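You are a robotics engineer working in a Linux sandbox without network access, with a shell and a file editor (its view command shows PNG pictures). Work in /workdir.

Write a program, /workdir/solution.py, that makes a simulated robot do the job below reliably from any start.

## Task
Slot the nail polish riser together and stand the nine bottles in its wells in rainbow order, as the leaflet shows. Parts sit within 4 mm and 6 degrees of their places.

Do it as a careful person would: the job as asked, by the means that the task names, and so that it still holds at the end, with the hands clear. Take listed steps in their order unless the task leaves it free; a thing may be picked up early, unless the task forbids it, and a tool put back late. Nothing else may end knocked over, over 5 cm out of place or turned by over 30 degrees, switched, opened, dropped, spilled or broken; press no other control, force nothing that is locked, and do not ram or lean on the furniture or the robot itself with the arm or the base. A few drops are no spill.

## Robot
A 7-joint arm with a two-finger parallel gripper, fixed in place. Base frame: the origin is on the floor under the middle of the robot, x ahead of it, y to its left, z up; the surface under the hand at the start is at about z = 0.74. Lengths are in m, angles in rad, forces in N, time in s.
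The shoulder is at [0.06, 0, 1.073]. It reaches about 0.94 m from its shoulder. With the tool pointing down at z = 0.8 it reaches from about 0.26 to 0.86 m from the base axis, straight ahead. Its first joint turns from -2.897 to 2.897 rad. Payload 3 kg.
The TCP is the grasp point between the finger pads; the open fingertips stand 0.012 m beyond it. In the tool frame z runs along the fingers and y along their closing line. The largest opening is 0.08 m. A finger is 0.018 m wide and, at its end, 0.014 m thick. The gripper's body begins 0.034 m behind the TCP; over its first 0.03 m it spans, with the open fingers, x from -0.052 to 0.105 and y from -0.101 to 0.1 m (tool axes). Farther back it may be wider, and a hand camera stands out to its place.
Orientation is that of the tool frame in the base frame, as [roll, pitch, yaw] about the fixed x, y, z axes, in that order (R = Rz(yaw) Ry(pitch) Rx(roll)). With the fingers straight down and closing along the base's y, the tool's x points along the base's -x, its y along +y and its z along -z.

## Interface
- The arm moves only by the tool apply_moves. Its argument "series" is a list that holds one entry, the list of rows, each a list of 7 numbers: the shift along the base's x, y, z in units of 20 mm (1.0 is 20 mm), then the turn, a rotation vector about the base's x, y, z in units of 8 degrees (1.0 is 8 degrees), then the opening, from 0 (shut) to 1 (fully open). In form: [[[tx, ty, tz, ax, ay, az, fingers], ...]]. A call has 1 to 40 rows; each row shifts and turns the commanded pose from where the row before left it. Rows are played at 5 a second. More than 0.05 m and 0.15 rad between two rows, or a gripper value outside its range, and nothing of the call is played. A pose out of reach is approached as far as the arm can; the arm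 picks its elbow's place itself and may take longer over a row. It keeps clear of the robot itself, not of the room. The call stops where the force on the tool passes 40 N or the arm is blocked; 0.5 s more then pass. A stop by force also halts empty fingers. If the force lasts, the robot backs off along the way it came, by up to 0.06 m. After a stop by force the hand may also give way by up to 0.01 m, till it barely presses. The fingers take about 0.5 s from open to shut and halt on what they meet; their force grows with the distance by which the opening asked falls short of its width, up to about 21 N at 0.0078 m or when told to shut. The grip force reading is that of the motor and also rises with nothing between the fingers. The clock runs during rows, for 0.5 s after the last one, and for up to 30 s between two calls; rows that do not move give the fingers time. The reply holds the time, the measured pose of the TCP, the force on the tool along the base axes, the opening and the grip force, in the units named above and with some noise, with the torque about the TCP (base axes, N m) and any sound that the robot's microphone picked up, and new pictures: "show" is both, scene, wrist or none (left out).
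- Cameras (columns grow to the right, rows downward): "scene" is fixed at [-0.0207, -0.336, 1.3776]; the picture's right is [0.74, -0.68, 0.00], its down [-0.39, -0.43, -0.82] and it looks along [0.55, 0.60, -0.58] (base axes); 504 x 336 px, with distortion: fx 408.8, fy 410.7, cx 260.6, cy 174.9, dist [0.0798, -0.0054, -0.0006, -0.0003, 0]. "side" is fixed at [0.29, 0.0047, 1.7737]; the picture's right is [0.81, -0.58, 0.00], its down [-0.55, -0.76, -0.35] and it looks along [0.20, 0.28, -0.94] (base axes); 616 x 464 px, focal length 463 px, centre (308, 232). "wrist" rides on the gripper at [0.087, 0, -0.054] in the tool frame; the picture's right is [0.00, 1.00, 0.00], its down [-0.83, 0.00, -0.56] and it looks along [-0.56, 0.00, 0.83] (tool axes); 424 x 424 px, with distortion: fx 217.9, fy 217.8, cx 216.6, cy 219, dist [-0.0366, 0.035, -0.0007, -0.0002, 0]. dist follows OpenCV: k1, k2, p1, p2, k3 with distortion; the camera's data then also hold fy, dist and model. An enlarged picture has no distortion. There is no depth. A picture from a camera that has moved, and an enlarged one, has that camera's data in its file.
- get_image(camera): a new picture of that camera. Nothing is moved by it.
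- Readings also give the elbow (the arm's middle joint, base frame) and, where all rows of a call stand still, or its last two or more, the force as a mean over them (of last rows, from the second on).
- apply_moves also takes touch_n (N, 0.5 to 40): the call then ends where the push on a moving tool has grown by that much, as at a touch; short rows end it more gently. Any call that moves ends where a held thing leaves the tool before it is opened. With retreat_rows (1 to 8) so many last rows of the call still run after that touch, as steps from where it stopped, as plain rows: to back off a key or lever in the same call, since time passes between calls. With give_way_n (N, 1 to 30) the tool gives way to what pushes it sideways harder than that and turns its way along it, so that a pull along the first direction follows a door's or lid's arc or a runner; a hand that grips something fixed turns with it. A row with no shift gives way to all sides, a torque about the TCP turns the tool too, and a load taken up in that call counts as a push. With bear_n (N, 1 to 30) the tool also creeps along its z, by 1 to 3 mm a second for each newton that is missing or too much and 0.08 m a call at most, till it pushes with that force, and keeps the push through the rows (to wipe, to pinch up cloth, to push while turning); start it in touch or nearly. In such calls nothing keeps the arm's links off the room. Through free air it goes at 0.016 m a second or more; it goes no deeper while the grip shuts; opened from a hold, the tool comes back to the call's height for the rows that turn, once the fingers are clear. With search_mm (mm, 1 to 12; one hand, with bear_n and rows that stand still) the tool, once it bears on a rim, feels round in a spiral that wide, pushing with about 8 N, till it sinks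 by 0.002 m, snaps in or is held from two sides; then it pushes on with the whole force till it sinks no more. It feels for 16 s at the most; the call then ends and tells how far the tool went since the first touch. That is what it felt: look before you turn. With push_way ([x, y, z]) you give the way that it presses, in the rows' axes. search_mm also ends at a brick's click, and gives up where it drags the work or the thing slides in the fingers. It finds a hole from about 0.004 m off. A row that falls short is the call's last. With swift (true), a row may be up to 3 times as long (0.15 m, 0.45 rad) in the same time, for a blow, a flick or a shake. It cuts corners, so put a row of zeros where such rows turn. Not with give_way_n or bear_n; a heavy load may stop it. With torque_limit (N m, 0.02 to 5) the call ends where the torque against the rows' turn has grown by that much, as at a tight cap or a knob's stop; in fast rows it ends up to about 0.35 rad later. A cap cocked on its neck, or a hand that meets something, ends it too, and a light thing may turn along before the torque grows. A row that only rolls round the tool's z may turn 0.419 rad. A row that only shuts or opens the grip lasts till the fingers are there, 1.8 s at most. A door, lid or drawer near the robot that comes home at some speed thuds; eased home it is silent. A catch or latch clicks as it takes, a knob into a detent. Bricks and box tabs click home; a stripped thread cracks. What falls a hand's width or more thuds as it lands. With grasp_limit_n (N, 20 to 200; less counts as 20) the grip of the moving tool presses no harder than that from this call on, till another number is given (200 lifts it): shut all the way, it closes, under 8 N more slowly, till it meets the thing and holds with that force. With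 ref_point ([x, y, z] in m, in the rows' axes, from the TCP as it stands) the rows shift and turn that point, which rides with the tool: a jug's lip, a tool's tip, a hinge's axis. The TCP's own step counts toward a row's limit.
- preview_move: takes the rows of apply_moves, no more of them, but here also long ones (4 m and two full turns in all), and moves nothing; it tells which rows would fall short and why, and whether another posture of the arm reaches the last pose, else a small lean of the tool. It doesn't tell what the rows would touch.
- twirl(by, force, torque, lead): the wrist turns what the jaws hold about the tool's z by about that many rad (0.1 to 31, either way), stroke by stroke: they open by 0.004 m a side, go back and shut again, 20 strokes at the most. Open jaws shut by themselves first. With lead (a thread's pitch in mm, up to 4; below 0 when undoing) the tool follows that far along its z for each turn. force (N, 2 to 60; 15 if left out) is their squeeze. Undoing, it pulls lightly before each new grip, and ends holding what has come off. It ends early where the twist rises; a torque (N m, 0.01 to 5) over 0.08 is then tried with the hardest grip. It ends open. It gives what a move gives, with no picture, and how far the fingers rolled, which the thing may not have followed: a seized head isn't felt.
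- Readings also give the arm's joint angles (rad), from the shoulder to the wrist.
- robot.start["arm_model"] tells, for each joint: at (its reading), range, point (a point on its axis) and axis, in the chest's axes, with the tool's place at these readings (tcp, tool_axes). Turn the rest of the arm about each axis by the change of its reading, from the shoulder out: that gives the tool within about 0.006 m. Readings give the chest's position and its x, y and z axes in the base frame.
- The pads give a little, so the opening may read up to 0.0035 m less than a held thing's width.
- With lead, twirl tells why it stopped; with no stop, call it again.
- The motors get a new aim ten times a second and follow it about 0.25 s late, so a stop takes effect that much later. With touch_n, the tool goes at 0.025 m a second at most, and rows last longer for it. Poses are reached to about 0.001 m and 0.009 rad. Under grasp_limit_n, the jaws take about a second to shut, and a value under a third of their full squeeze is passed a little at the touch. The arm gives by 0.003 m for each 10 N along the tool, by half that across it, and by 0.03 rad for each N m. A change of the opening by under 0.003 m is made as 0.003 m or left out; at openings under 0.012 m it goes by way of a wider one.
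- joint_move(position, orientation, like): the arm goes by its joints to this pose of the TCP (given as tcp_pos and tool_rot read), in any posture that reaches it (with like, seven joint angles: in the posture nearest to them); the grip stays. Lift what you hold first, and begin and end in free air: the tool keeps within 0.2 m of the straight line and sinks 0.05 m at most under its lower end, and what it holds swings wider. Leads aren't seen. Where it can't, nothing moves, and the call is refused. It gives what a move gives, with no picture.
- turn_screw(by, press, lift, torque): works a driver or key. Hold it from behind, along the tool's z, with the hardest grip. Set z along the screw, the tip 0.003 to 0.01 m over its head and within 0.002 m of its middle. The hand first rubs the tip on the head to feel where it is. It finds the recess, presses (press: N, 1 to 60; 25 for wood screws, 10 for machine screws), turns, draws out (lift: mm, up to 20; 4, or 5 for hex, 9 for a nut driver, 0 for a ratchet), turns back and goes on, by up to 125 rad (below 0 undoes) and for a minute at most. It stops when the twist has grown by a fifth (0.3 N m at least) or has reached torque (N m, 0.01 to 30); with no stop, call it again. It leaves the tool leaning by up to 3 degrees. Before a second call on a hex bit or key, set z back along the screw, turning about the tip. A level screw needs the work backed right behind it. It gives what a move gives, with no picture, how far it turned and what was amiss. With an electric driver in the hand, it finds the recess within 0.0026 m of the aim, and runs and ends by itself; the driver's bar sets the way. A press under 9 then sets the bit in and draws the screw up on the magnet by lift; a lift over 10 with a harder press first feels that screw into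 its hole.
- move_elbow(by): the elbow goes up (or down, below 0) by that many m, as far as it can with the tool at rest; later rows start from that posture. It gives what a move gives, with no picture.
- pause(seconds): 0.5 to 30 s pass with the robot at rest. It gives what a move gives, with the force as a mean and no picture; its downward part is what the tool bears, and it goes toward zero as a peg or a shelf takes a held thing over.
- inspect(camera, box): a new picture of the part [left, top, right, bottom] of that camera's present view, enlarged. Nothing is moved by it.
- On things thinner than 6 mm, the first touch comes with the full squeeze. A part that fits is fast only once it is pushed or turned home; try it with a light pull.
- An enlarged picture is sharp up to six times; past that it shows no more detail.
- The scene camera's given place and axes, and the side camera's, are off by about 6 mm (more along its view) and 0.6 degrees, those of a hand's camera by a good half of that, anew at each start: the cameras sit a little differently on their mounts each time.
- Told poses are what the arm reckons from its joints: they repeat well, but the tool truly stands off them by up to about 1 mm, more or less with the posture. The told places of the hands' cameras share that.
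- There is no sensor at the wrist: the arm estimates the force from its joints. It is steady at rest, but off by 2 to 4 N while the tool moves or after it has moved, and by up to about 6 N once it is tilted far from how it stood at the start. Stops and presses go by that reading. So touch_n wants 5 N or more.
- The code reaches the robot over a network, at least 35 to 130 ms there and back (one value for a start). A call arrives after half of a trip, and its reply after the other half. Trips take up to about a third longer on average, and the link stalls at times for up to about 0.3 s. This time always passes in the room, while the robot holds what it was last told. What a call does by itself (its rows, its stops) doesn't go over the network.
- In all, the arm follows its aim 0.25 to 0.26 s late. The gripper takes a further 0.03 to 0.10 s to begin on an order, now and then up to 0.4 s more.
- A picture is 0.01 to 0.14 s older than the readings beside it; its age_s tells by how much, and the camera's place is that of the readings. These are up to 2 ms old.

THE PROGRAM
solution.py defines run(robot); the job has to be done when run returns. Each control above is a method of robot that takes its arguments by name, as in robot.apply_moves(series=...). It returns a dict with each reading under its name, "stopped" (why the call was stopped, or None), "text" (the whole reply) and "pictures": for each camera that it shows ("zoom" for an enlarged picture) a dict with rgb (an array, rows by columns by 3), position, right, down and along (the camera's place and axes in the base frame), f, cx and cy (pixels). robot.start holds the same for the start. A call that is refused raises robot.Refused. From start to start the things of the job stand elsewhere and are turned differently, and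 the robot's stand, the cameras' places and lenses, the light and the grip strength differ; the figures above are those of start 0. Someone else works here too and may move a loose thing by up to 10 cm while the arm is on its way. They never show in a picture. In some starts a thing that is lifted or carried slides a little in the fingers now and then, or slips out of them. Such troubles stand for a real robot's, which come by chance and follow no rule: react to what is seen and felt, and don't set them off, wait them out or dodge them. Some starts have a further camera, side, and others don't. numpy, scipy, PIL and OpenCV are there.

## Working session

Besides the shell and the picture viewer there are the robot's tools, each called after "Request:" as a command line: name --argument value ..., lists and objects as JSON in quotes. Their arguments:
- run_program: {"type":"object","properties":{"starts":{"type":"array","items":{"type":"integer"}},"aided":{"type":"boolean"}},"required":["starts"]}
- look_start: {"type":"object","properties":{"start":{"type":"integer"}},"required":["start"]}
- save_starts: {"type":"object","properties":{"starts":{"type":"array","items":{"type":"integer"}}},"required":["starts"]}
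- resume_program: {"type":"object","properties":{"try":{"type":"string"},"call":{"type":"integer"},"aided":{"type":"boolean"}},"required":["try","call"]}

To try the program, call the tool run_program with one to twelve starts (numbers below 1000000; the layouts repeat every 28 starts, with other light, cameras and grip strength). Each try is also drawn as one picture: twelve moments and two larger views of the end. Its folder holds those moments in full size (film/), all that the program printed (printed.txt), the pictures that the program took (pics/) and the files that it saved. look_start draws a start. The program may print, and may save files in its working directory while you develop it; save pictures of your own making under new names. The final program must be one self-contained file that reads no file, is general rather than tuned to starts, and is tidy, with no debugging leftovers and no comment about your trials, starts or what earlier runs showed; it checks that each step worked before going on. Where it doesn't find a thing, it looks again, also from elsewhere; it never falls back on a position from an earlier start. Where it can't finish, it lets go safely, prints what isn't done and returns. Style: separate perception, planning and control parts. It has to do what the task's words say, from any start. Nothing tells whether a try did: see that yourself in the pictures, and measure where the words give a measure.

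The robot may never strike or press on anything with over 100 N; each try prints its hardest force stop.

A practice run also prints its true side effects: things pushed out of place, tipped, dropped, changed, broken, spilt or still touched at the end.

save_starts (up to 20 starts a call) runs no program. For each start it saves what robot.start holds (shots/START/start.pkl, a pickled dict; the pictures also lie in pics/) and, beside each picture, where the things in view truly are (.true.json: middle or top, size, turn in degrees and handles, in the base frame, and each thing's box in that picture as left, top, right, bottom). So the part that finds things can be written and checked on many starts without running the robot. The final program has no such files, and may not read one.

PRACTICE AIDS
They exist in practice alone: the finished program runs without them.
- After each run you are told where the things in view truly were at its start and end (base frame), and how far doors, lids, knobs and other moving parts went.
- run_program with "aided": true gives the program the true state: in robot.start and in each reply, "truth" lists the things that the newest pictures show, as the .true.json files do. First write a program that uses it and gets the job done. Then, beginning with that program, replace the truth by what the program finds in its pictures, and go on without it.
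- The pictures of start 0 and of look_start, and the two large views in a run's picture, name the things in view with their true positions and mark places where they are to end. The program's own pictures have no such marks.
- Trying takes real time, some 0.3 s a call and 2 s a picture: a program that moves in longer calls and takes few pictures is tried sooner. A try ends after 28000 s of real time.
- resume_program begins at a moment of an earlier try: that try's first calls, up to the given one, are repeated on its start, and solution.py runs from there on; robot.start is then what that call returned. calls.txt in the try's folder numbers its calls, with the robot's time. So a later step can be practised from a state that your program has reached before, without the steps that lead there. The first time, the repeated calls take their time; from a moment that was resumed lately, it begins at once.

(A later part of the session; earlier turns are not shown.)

```bash
cd /workdir; cat dev/lib.py dev/collect.py dev/sheet.py; cat /tmp/t6.py; cat /tmp/t13.py; ls runs; ls runs/007_start1 runs/007_start1/* | head -60
```

```text
import sys,glob,pickle,time,types,os
import numpy as np, cv2
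np.set_printoptions(precision=2,suppress=True,linewidth=170)
sys.path.insert(0,'/workdir/dev')
from sheet import sheet
_src=''.join(open(f).read() for f in sorted(glob.glob('/workdir/src/*.py')))
open('/tmp/built.py','w').write(_src)
sys.path.insert(0,'/tmp')
import built
from built import *
LOGS={int(p.split('start')[1].split('/')[0]):p for p in sorted(glob.glob('/workdir/runs/0[01][80]_start*/log.pkl'))}
SH={'riser base':BASE,'stepped side panel':PANEL,'riser shelf':SHELF,'polish bottle':BOTTLE,'panel holder':HOLDER,'beige felt board':FELT}
def load(s):
    D=pickle.load(open(LOGS[s],'rb'))
    D['cam']=Camera()
    D['views']=[View(l['pic'],D['cam'],l['tool'],l['width']) for l in D['log']]
    D['things']=truth_things(D['truth'])
    return D
def truth_things(truth):
    out=[]
    for i,t in enumerate(truth):
        sh=SH.get(t['name'])
        if sh is None: continue
        P=flat_pose(*t['centre'],t['yaw']*DEG)@pose_of((0,0,-t['size'][2]/2))
        th=Thing(t['name'].split()[-1]+str(i),sh,P); th.t=t; out.append(th)
    return out
def draw(view,things,others=(),k=2,held=None,img=None):
    im=cv2.resize(view.rgb,None,fx=k,fy=k,interpolation=cv2.INTER_CUBIC) if img is None else img
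    for t in things:
        for o in outlines_of(t,[view],others,held is not None and t.name==held):
            w=o.measure().misses(t.pose,1.0)[1]
            for p,ww in zip(o.pixels,w):
                cv2.circle(im,tuple(np.round(((p+.5)*k-.5)*4).astype(int)),4,(0,255,0) if ww>.5 else (255,0,255),-1,cv2.LINE_AA,2)
    return im
def rel(a,b):
    d=inverse(a)@b; return np.r_[d[:3,3]/MM,turn_of(d)/DEG]
def world(s):
    D=load(s); w=pickle.load(open('/tmp/worlds.pkl','rb'))[s]; D['cam'].mount,D['cam'].grey=w['cam']; D['felt']=w['felt']
    D['known']=[Thing(n,BOTTLE if n in COLOURS else dict(base=BASE,shel=SHELF,pane=PANEL,hold=HOLDER)[n[:4]],p) for n,p in w['things']]
    return D
def full_world(s):
    D=world(s); W=World(D['felt']); reach=Reach(D['start'])
    K={t.name:t for t in D['known']}
    away=flat_pose(0,0,0,yaw_of(K['base'].pose[:3,3])-np.pi/2)
    W.base.pose,W.base.lost=aligned(BASE,K['base'].pose,away),False
    for p in W.parts:
        n=p.name if p.name in K else p.name[:5]+str(int(p.name[-1])-1)
        p.pose,p.lost=K[n].pose,False
    W.clutter['holder']=K['holder']; W.clutter['cloth']=find_cloth(D['views'][:3],W.felt)
    return D,W,reach

def run(robot):
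    import pickle
    arm=Arm(robot); reach=Reach(robot.start); log=[]
    orig=robot.inspect
    truth={}
    class R:
        def __getattr__(s,k): return getattr(robot,k)
        def inspect(s,**k):
            r=orig(**k); s.last=r; return r
    arm.robot=R()
    def shot(name,zoom=1.):
        v=arm.look(zoom); r=arm.robot.last
        log.append(dict(name=name,pic=r['pictures']['zoom'],tool=v.tool,width=arm.width,truth=r['truth'],q=arm.joints))
        for t in r['truth']['things'] if isinstance(r['truth'],dict) else r['truth']: truth[(t['name'],tuple(np.round(t['centre'],2)))]=t
    def view(name,target,dist,heading,pitches,zoom=1.):
        c=[]
        for p in pitches:
            T=tool_pose((0,0,0),heading,p); cam=T@arm.camera
            T[:3,3]=target-cam[:3,2]*dist-cam[:3,3]; c.append(T)
        sp,_=reach.solve(c); ok=np.flatnonzero(sp>0)
        if not len(ok): print(name,'unreachable'); return
        st=arm.follow([c[ok[0]]]); 
        if st: print(name,st)
        shot(name,zoom)
    felt,_=find_felt([View(robot.start['pictures']['scene'])])
    arm.follow([shifted(arm.aim,UP*(1.1-arm.aim[2,3]))])
    xs=[-0.3,0,0.3]; xs=xs if moved(inverse(felt),arm.pose[:3,3])[0]<0 else xs[::-1]
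    for x in xs:
        t=moved(felt,[x,-0.12,0.008]); view('survey',t,0.46,yaw_of(t),[0.4,0.3,0.2,0.1,0,-0.1])
    B=np.array([t['centre'] for k,t in truth.items() if k[0]=='riser base'][0])+[0,0,.008]; az=yaw_of(B)
    for h,p in [(-80,0.1),(0,0.45),(0,-0.1),(90,0.3),(170,0.2)]:
        view('cal',B,0.34,az+h*DEG,[p,p-0.15,p+0.15,p-0.3,p+0.3],1.8)
    C=np.mean([t['centre'] for k,t in truth.items() if k[0]=='polish bottle'],0); az=yaw_of(C)
    for h,p in [(90,0.05),(0,0.45),(0,0.),(-80,0.05)]:
        view('bottles',C,0.36,az+h*DEG,[p,p+0.15,p-0.15,p+0.3],1.5)
    P=np.mean([t['centre'] for k,t in truth.items() if k[0]=='stepped side panel'],0); az=yaw_of(felt[:3,1]); az=wrapped(az,yaw_of(P))
    view('panels',P,0.27,az,[0.3,0.15,0],2.)
    view('panels',P,0.27,az+50*DEG,[0.1,0,-0.1],2.)
    S=np.mean([t['centre'] for k,t in truth.items() if k[0]=='riser shelf'],0); az=yaw_of(S)
    view('shelves',S,0.36,az,[0.1,0,-0.1,-0.2,-0.3],1.2)
    view('shelves',S,0.36,az+90*DEG,[0.3,0.15,0,-0.1],1.2)
    pickle.dump(dict(log=log,felt=felt,truth=list(truth.values()),camera=arm.camera,start=robot.start),open('log.pkl','wb'))
import sys,pickle,cv2,numpy as np
def sheet(ims,path,cols=4,labels=None,size=None):
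    out=[]
    H=max(i.shape[0] for i in ims); W=max(i.shape[1] for i in ims)
    for k,im in enumerate(ims):
        c=np.zeros((H,W,3),np.uint8); c[:im.shape[0],:im.shape[1]]=im
        if size: c=cv2.resize(c,None,fx=size/W,fy=size/W,interpolation=cv2.INTER_AREA if size<W else cv2.INTER_CUBIC)
        cv2.putText(c,str(labels[k] if labels else k),(4,16),0,0.5,(255,255,0),1); out.append(c)
    while len(out)%cols: out.append(np.zeros_like(out[0]))
    cv2.imwrite(path,np.vstack([np.hstack(out[i:i+cols]) for i in range(0,len(out),cols)])[...,::-1])
if __name__=='__main__':
    L=pickle.load(open(sys.argv[1],'rb'))
    idx=range(len(L)) if len(sys.argv)<3 else eval(sys.argv[2])
    sheet([L[i]['pic']['rgb'] for i in idx],'/tmp/v/s.png',labels=[f"{i} {L[i]['name']}" for i in idx],cols=int(sys.argv[3]) if len(sys.argv)>3 else 4)
import sys; sys.path.insert(0,'/workdir/dev')
from lib import *
W={}
for s in (LOGS if len(sys.argv)<2 else map(int,sys.argv[1:])):
    D=load(s); V=D['views']; T=D['things']; t0=time.time()
    def err(shape,pose):
        c=moved(pose,shape.middle); t=min((t for t in T if t.shape is shape),key=lambda t:np.linalg.norm(t.middle-c))
        return t,(c-np.array(t.t['centre']))/MM
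    felt,sc=find_felt(V[:3]); D['cam'].grey=felt_grey(V[:3],felt)
    cands=[p for v in V[:3] for p in find_parts(BASE,[v],felt,[],1)]
    base=Thing('base',BASE,cands[0]); D['cam'].mount=calibrate(base,V[:8],[])
    base.pose=fit(base,V[3:8],[],(5,5,4,2,2,2)).pose
    f=fit(Thing('felt',FELT,felt),V[:3],[base],(8,8,0,0,0,1.2)); felt=f.pose
    known=[base]; print(s,'felt %.2f %.2f'%(sc,f.match),err(FELT,felt)[1],'bases',len(cands),err(BASE,base.pose)[1],'%.0fs'%(time.time()-t0))
    c=find_cloth(V[:3],felt)
    for shape,n,nm in ((SHELF,3,'shelf'),(PANEL,2,'panel')):
        ps=find_parts(shape,V[:3],felt,known,n)
        known+=[Thing(f'{nm}{i}',shape,p) for i,p in enumerate(ps)]
        if len(ps)!=n: print('  ',nm,len(ps),*[err(shape,p)[1].round(1) for p in ps if any(t.shape is shape for t in T)],'%.0fs'%(time.time()-t0))
    known+=[c,Thing('holder',HOLDER,holder_under(ps))]; o=[]
    for col in COLOURS:
        p=find_bottle(col,V[:3]+V[8:10],felt,known)
        if p is None: o.append(col+' MISSING'); continue
        known.append(Thing(col,BOTTLE,p)); t,e=err(BOTTLE,p); o.append('%s %.1f %.1f t%.0f/%.0f'%(col[:3],np.hypot(*e[:2]),e[2],tilt_of(p)/DEG,t.t['tilt']))
    print('  ',' | '.join(o),'%.0fs'%(time.time()-t0))
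    W[s]=dict(cam=(D['cam'].mount,D['cam'].grey),felt=felt,things=[(t.name,t.pose) for t in known if t.name!='cloth'],cloth=None if c is None else (c.shape.corners.min(0),c.shape.corners.max(0)))
pickle.dump(W,open('/tmp/worlds.pkl','wb'))
print([w['cloth'] for w in W.values()][:3])
import sys; sys.path.insert(0,'/workdir/dev')
from lib import *
import json
def layout(s):
    seen=[]
    for d in glob.glob('shots/*'):
        if int(d.split('/')[1])%28!=s: continue
        for f in glob.glob(d+'/pics/*.true.json'):
            for t in json.load(open(f))['things']:
                if not any(t['name']==u['name'] and np.linalg.norm(np.subtract(t['centre'],u['centre']))<.01 for u in seen): seen.append(t)
    return seen
def make(s):
    T=truth_things(layout(s)); st=pickle.load(open(f'shots/{s}/start.pkl','rb'))
    P=[t for t in T if t.shape is PANEL]
    if s in LOGS or len(P)<2: 
        if s in LOGS: return full_world(s)[1:]
        return None,None
    ps=[t.pose for t in P]; H=holder_under(ps); felt=H@pose_of((-.385,.083,-.008))
    W=World(felt); W.clutter['holder']=Thing('holder',HOLDER,H); W.clutter['cloth']=Thing('cloth',Shape([box((-700,-455),(-150,70),(0,70),12)]),felt)
    b=[t for t in T if t.shape is BASE][0]; W.base.pose=aligned(BASE,b.pose,flat_pose(0,0,0,yaw_of(b.pose[:3,3])-np.pi/2)); W.base.lost=False
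    rng=np.random.default_rng(s)
    for sh in (PANEL,SHELF,BOTTLE):
        c=[t for t in T if t.shape is sh]; rng.shuffle(c)
        for p,t in zip([p for p in W.parts if p.shape is sh],c):
            p.pose,p.lost=t.pose,False
            if sh is BOTTLE and t.t['tilt']>80: p.pose=pose_of(t.t['centre'])@flat_pose(0,0,0,t.t['yaw']*DEG)@pose_of(turn=(np.pi/2,0,0))@pose_of((0,0,-.039))
    return W,Reach(st)
if __name__=='__main__':
  for s in map(int,sys.argv[1:]):
    W,reach=make(s)
    if W is None: print(s,'no data'); continue
    pl=Planner(reach,W); out=[]; t0=time.time()
    for k in range(24):
        if not pl.open_places(): break
        m=pl.next_move()
        if m is None: out.append('STUCK '+str([p.name for p in pl.open_places()])); break
        m.part.pose=m.put.part; q=Rotation.from_matrix(m.grip.pose[:3,:3]); a=np.arctan2(m.grip.pose[0,2]+m.grip.pose[1,2],-m.grip.pose[2,2])/DEG
        if m.cost>2 or not m.place: out.append('%s%s %.1f(p%.0f x%.0f o%.0f %.1f/%.1f)'%('' if m.place else 'PARK ',m.part.name,m.cost,a,m.grip.pose[0,3]/MM,(m.pick.opening-m.grip.width)/MM,m.pick.cost,m.put.cost))
    print(s,'%.0fs'%(time.time()-t0),[p.name for p in W.missing()] or '',' '.join(out),flush=True)
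003_start0
004_start14
005_start1
006_start1
007_start1
008_start0
008_start14
008_start17
008_start18
010_start13
010_start21
010_start22
010_start24
010_start27
010_start4
010_start7
010_start70
011_start0
runs/007_start1/calls.txt
runs/007_start1/film.png
runs/007_start1/log.pkl
runs/007_start1/printed.txt
runs/007_start1/solution.py

runs/007_start1:
calls.txt
film
film.png
log.pkl
pics
printed.txt
solution.py

runs/007_start1/film:
00_0s.png
01_17s.png
02_29s.png
03_47s.png
04_64s.png
05_81s.png
06_93s.png
07_112s.png
08_133s.png
09_157s.png
10_174s.png
11_195s.png

runs/007_start1/pics:
000_scene.json
000_scene.png
000_side.json
000_side.png
000_wrist.json
000_wrist.png
063_zoom.json
063_zoom.png
083_zoom.json
083_zoom.png
091_zoom.json
091_zoom.png
095_zoom.json
095_zoom.png
098_zoom.json
098_zoom.png
145_zoom.json
145_zoom.png
157_zoom.json
157_zoom.png
202_zoom.json
202_zoom.png
```

View /workdir/start0/pics/000_side.png

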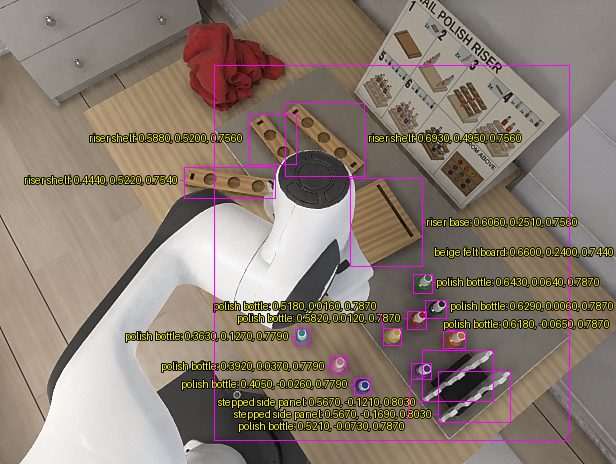

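View /workdir/start0/pics/000_scene.png

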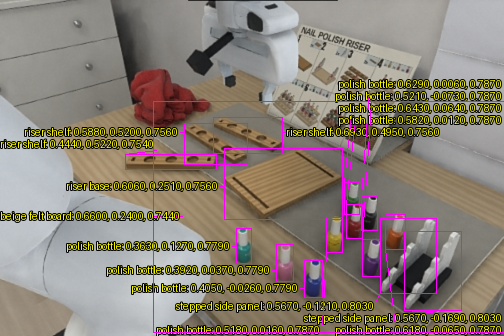

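```bash
cd /workdir; sed -n 1,200p runs/007_start1/solution.py | tail -n 90; cat runs/007_start1/printed.txt | head -70; head -20 runs/007_start1/calls.txt
```

```text
import numpy as np, cv2, pickle, time
from scipy.spatial.transform import Rotation as Rot
def rz(a): return Rot.from_rotvec([0,0,a]).as_matrix()
def ry(a): return Rot.from_rotvec([0,a,0]).as_matrix()
DOWN=np.diag([-1.,1.,-1.])
def toolR(head,pitch=0.): return rz(head)@ry(pitch)@DOWN
class Arm:
    def __init__(s,robot):
        s.r=robot; s.note(robot.start); s.grip=1.0; s.log=[]
    def note(s,r):
        s.last=r; s.p=np.array(r['tcp_pos']); s.R=Rot.from_euler('xyz',r['tool_rot']).as_matrix(); s.q=np.array(r['joint angles'])
    def go(s,p,R=None,grip=None,step=0.04,turn=0.14,hold=0,**kw):
        R=s.R if R is None else R
        if grip is not None: s.grip=grip/0.08
        d=np.array(p)-s.p; w=Rot.from_matrix(R@s.R.T).as_rotvec()
        n=int(max(1,np.ceil(np.linalg.norm(d)/step),np.ceil(np.linalg.norm(w)/turn)))
        rows=[[*map(float,d/n/0.02),*map(float,w/n/np.radians(8)),s.grip]]*n+[[0.]*6+[s.grip]]*hold
        while rows:
            r=s.r.apply_moves(series=[rows[:40]],**kw); rows=rows[40:]; s.note(r)
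            if r['stopped']: print('STOP',r['stopped']); break
        print('go',np.round(p,4),'err mm',np.round((s.p-p)*1e3,2),'rot',np.round(Rot.from_matrix(s.R@R.T).as_rotvec(),4),'F',r['wrist_force'],'w',r['width'],r['grasp_force'],'q',s.q,'t',r['clock'])
        return r
    def shot(s,name,box=None,camera='wrist'):
        r=s.r.get_image(camera=camera) if box is None else s.r.inspect(camera=camera,box=[float(b) for b in box])
        pic=r['pictures'][camera if box is None else 'zoom']
        s.log.append(dict(name=name,pic=pic,p=s.p.copy(),R=s.R.copy(),q=s.q.copy(),truth=r.get('truth'),width=s.last['width']))
        return pic
    def save(s): pickle.dump(s.log,open('log.pkl','wb'))
def aim(target,head,dist,pitch=0.):
    "tool pose whose camera axis meets target at dist"
    R=toolR(head,pitch); along=R@np.array([-0.5627,0,0.8267]); cam=np.array(target)-along*dist
    return cam-R@np.array([0.0866,0,-0.0533]),R
def boxz(z,cx=216.6,cy=219): h=212/z; return [cx-h,cy-h,cx+h,cy+h]
def run(robot):
    a=Arm(robot)
    import builtins
    quiet=lambda *x,**k:None
    g=globals(); g['print']=quiet; P=builtins.print
    def go2(p,R=None,**k):
        a.go(p,R,**k); return a.go(p,R,**k)
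    def turn(p,h0,h1):
        for t in np.linspace(0,1,3)[1:]: a.go(a.p+(np.array(p)-a.p)*t,toolR(h0+(h1-h0)*t))
    yaw=np.radians(-1.75); c=np.array([0.6445,0.2135,0]); R=rz(yaw); H=np.pi/2+yaw
    for k,(y,sx) in enumerate([(-0.2195,-1),(-0.1715,1)]):
        turn([0.653,y,0.95],0 if k==0 else H,0)
        go2([0.653,y,0.90],toolR(0),grip=0.026); go2([0.653,y,0.827],toolR(0)); a.go(a.p,grip=0.0,hold=4); g0=a.p.copy()
        a.go(a.p+[0,0,0.12]); t=c+R@[sx*0.105,g0[0]-0.6167,g0[2]+0.001]
        turn(t+[0,0,0.1],0,H)
        offs=[(0,0),(1,0),(-1,0),(1.7,0),(-1.7,0),(0,1),(0,-1),(0,2),(0,-2),(0,0)] if k==0 else [(0,0)]
        for o in offs:
            d=R@[o[0]*1e-3,o[1]*1e-3,0]
            go2(t+d+[0,0,0.013],toolR(H)); e0=R.T@(a.p-t)*1e3; w=Rot.from_matrix(a.R@toolR(H).T).as_rotvec()
            r=a.go(t+d-[0,0,0.003],toolR(H),touch_n=8); e=R.T@(a.p-t)*1e3
            P('panel',o,'before',e0.round(1),(w*1e3).round(1),'after',e.round(1),r['wrist_force'],r['moment'],bool(r['stopped']))
            if o!=offs[-1] or (k==0 and o is offs[0]) or (k==0 and offs.index(o)==0 and not hasattr(a,'once')):
                a.once=True; a.go(a.p*[1,1,0]+[0,0,t[2]+0.016])
        a.go(a.p,grip=0.026,hold=3); a.go(a.p+[0,0,0.12]); a.shot('p',[0,0,424,424])
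    # shelf
    go2([0.6378,0.4693,0.93],toolR(np.pi/2),grip=0.058); go2([0.6378,0.4693,0.764],toolR(np.pi/2)); a.go(a.p,grip=0.0,hold=4); g0=a.p.copy(); a.go(a.p+[0,0,0.17]); a.shot('shelfheld',[0,0,424,424])
    t=c+R@[g0[1]-0.4693,-0.05,0.754+0.024+g0[2]-0.748]; turn(t+[0,0,0.12],np.pi/2,yaw); a.shot('s',[0,0,424,424])
    offs=[(0,0),(1,0),(-1,0),(2,0),(-2,0),(0,1),(0,-1),(0,2),(0,-2),(0,0.01)]
    for o in offs:
        d=R@[o[0]*1e-3,o[1]*1e-3,0]
        go2(t+d+[0,0,0.019],toolR(yaw)); e0=R.T@(a.p-t)*1e3; w=Rot.from_matrix(a.R@toolR(yaw).T).as_rotvec()
        if o==(0,0): a.shot('s',[0,0,424,424])
        r=a.go(t+d-[0,0,0.003],toolR(yaw),touch_n=8); e=R.T@(a.p-t)*1e3
        P('shelf',o,'before',e0.round(1),(w*1e3).round(1),'after',e.round(1),r['wrist_force'],r['moment'],bool(r['stopped']))
        if o!=offs[-1]: a.go(a.p*[1,1,0]+[0,0,t[2]+0.021])
    a.go(a.p,grip=0.056,hold=3); a.go(a.p+[0,0,0.15]); a.shot('s',[0,0,424,424])
    go2([0.4168,0.0762,0.93],toolR(0),grip=0.034); go2([0.4168,0.0762,0.808]); a.go(a.p,grip=0.0,hold=4); g0=a.p.copy(); a.go(a.p+[0,0,0.13])
    t=c+R@[0,-0.05,0.754+0.024+0.006+g0[2]-0.740]; turn(t+[0,0,0.08],0,H)
    offs=[(0,0),(1,0),(-1,0),(2,0),(-2,0),(3,0),(-3,0),(0,2),(0,-2),(0,0.01)]
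    for o in offs:
        d=R@[o[0]*1e-3,o[1]*1e-3,0]
        go2(t+d+[0,0,0.014],toolR(H)); e0=R.T@(a.p-t)*1e3; w=Rot.from_matrix(a.R@toolR(H).T).as_rotvec()
        if o==(0,0): a.shot('b',[0,0,424,424])
        r=a.go(t+d-[0,0,0.005],toolR(H),touch_n=6); e=R.T@(a.p-t)*1e3
        P('bottle',o,'before',e0.round(1),(w*1e3).round(1),'after',e.round(1),r['wrist_force'],r['moment'],bool(r['stopped']))
        if o!=offs[-1]: a.go(a.p*[1,1,0]+[0,0,t[2]+0.016])
    a.go(a.p,grip=0.034,hold=3); a.go(a.p+[0,0,0.1]); a.shot('b',[0,0,424,424])
    a.save()
panel (0, 0) before [-0.1  0.7 13. ] [-1.9  3.7 -2.7] after [ 0.5 -0.2 -0.1] [-0.7, 1.0, 0.8] [0.06, 0.23, -0.08] True
panel (1, 0) before [ 1.1 -0.7 13.5] [ 1.9 -1.7 -4.7] after [ 1.1 -0.1  0.1] [-1.6, 1.3, 0.8] [0.06, 0.16, -0.29] True
panel (-1, 0) before [-0.9  0.1 13.4] [ 4.   0.3 -4.7] after [ 0.2 -0.2  0. ] [0.0, 0.6, 1.0] [0.24, 0.25, -0.09] True
panel (1.7, 0) before [ 2.2  0.7 12.9] [-3.  -1.5  2.3] after [2.3 0.2 9.7] [-0.2, 1.3, -0.7] [0.09, 0.04, -0.15] True
panel (-1.7, 0) before [-1.  -0.1 13.6] [0.1 3.6 6.3] after [-1.3 -0.3 -0.4] [-0.7, 0.1, 1.6] [0.14, 0.02, -0.04] True
panel (0, 1) before [-0.6  1.7 13.3] [ 7.  -1.8  2.3] after [-0.5  1.2  9.1] [-0.9, -0.4, -0.3] [0.26, 0.08, -0.18] True
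panel (0, -1) before [ 0.2 -0.9 12.7] [-4.  -1.5  4.3] after [-0.3 -0.3 -0.7] [0.0, 0.2, 0.8] [0.19, 0.15, 0.1] True
panel (0, 2) before [-0.6  2.4 13. ] [-2.1 -3.5 -2.7] after [-0.2  2.5  9.2] [0.8, -0.2, -0.7] [0.25, 0.22, -0.12] True
panel (0, -2) before [-0.5 -2.4 13. ] [-9.   0.7 -2.7] after [ 0.1 -1.  -0.8] [-0.6, 0.1, 0.1] [0.05, 0.28, -0.1] True
panel (0, 0) before [-0.6 -0.6 13.2] [ 4.  -1.7  1.3] after [ 0.   0.3 -0.7] [-1.8, 0.8, -0.5] [0.11, 0.05, -0.08] True
panel (0, 0) before [-0.3  0.5 14.1] [-0.  -1.6 -0.7] after [-0.4  0.3 -0.2] [-1.1, 1.3, -0.3] [-0.01, 0.06, 0.01] True
shelf (0, 0) before [ 0.2 -0.1 19. ] [0.5 4.  0.9] after [ 0.2 -0.4  0. ] [-0.6, 0.4, 0.2] [0.19, 0.49, -0.28] True
shelf (1, 0) before [ 0.6  0.7 18.4] [ 1.6 -0.   1. ] after [0.9 0.3 0.2] [-0.9, 1.2, -0.8] [0.17, 0.12, -0.13] True
shelf (-1, 0) before [-1.  -1.  18.9] [1.7 5.  2.9] after [-0.9  0.4 -0.1] [-0.9, 0.2, 3.2] [0.11, 0.44, -0.16] False
shelf (2, 0) before [ 1.7 -0.2 18.7] [ 1.7  2.9 -6.1] after [ 2.6  0.3 16. ] [-1.0, -0.1, 1.5] [0.14, -0.16, -0.06] True
shelf (-2, 0) before [-2.6 -0.2 19.2] [ 0.5 -3.   3. ] after [-1.5  0.1  0.3] [0.9, 1.0, 1.0] [0.0, 0.39, 0.0] True
shelf (0, 1) before [-1.   1.5 19.1] [-3.7 -3.9  4.9] after [1.  0.3 0. ] [-2.2, -1.8, 4.5] [-0.07, 0.11, 0.04] False
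shelf (0, -1) before [-0.1 -0.9 18.8] [-6.5  2.2 -5. ] after [ 0.1 -0.6 -0.1] [-1.2, 0.7, -0.1] [0.11, 0.27, -0.29] True
shelf (0, 2) before [ 0.2  2.2 19.1] [ 1.6 -0.   4. ] after [ 0.8  1.8 14.8] [-0.3, -1.2, 2.1] [-0.1, 0.35, -0.05] True
shelf (0, -2) before [ 0.8 -2.2 19.1] [-3.7 -4.9  2.9] after [ 0.1 -1.5 -0.1] [-0.7, 0.8, 4.4] [-0.1, 0.43, -0.06] False
shelf (0, 0.01) before [ 0.2 -0.  18.6] [-0.4  0.   3. ] after [0.3 0.4 0.1] [-0.4, 1.0, 0.5] [0.11, 0.19, -0.19] True
bottle (0, 0) before [-0.1  0.3 13.5] [-4.9  3.7  0.3] after [ 0.2  0.2 -0.4] [0.6, -0.3, 1.1] [0.14, 0.32, -0.1] True
bottle (1, 0) before [ 1.1 -0.3 13.5] [ 4.1  1.5 -7.7] after [ 0.8  0.2 -0.4] [1.0, 0.9, -0.1] [0.0, 0.46, -0.1] True
bottle (-1, 0) before [-0.4  0.5 13.5] [-4.   1.7  1.3] after [-1.1 -0.1 -0.3] [-0.3, 0.2, -0.8] [0.04, 0.14, -0.08] True
bottle (2, 0) before [ 2.6  0.4 14.5] [3.  0.5 0.3] after [ 1.2  0.3 -0.3] [0.3, 1.7, 0.8] [0.06, 0.36, -0.03] True
bottle (-2, 0) before [-2.  -0.3 13.3] [ 4.  -0.7  1.3] after [-2.  -0.4  9.4] [0.0, -0.2, 0.7] [0.05, 0.2, -0.16] True
bottle (3, 0) before [ 3.   0.8 14.7] [ 4.  -0.7  0.3] after [2.6 0.3 7.8] [-0.7, 1.0, -0.3] [0.23, 0.35, 0.02] True
bottle (-3, 0) before [-2.9  0.6 13.6] [-2.9  4.7  1.3] after [-3.5 -0.9  9.4] [-1.1, 0.4, 1.8] [0.06, -0.02, -0.12] True
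bottle (0, 2) before [-0.9  1.8 13.6] [-4.9  4.7  0.3] after [-0.6  1.6  9.3] [0.8, -0.2, -0.1] [0.21, 0.24, -0.16] True
bottle (0, -2) before [-0.  -1.8 13.8] [ 1.8 -5.7  0.3] after [ 0.3 -2.2  9.5] [-0.7, 0.3, 0.8] [0.23, 0.21, -0.12] True
bottle (0, 0.01) before [ 0.1 -0.1 14.5] [ 1.7 -7.7 -7.7] after [ 0.6  0.3 -0.5] [0.2, 1.3, -0.4] [0.07, 0.12, -0.12] True
1 2.2 s apply_moves
2 4.2 s apply_moves
3 5.8 s apply_moves
4 6.6 s apply_moves
5 7.7 s apply_moves
6 8.5 s apply_moves
7 10.4 s apply_moves
8 11.6 s apply_moves
9 13.6 s apply_moves
10 15.7 s apply_moves
11 16.9 s apply_moves
12 17.8 s apply_moves
13 19.3 s apply_moves
14 20.2 s apply_moves
15 21.0 s apply_moves
16 21.9 s apply_moves
17 23.5 s apply_moves
18 24.4 s apply_moves
19 25.2 s apply_moves
20 26.0 s apply_moves
```

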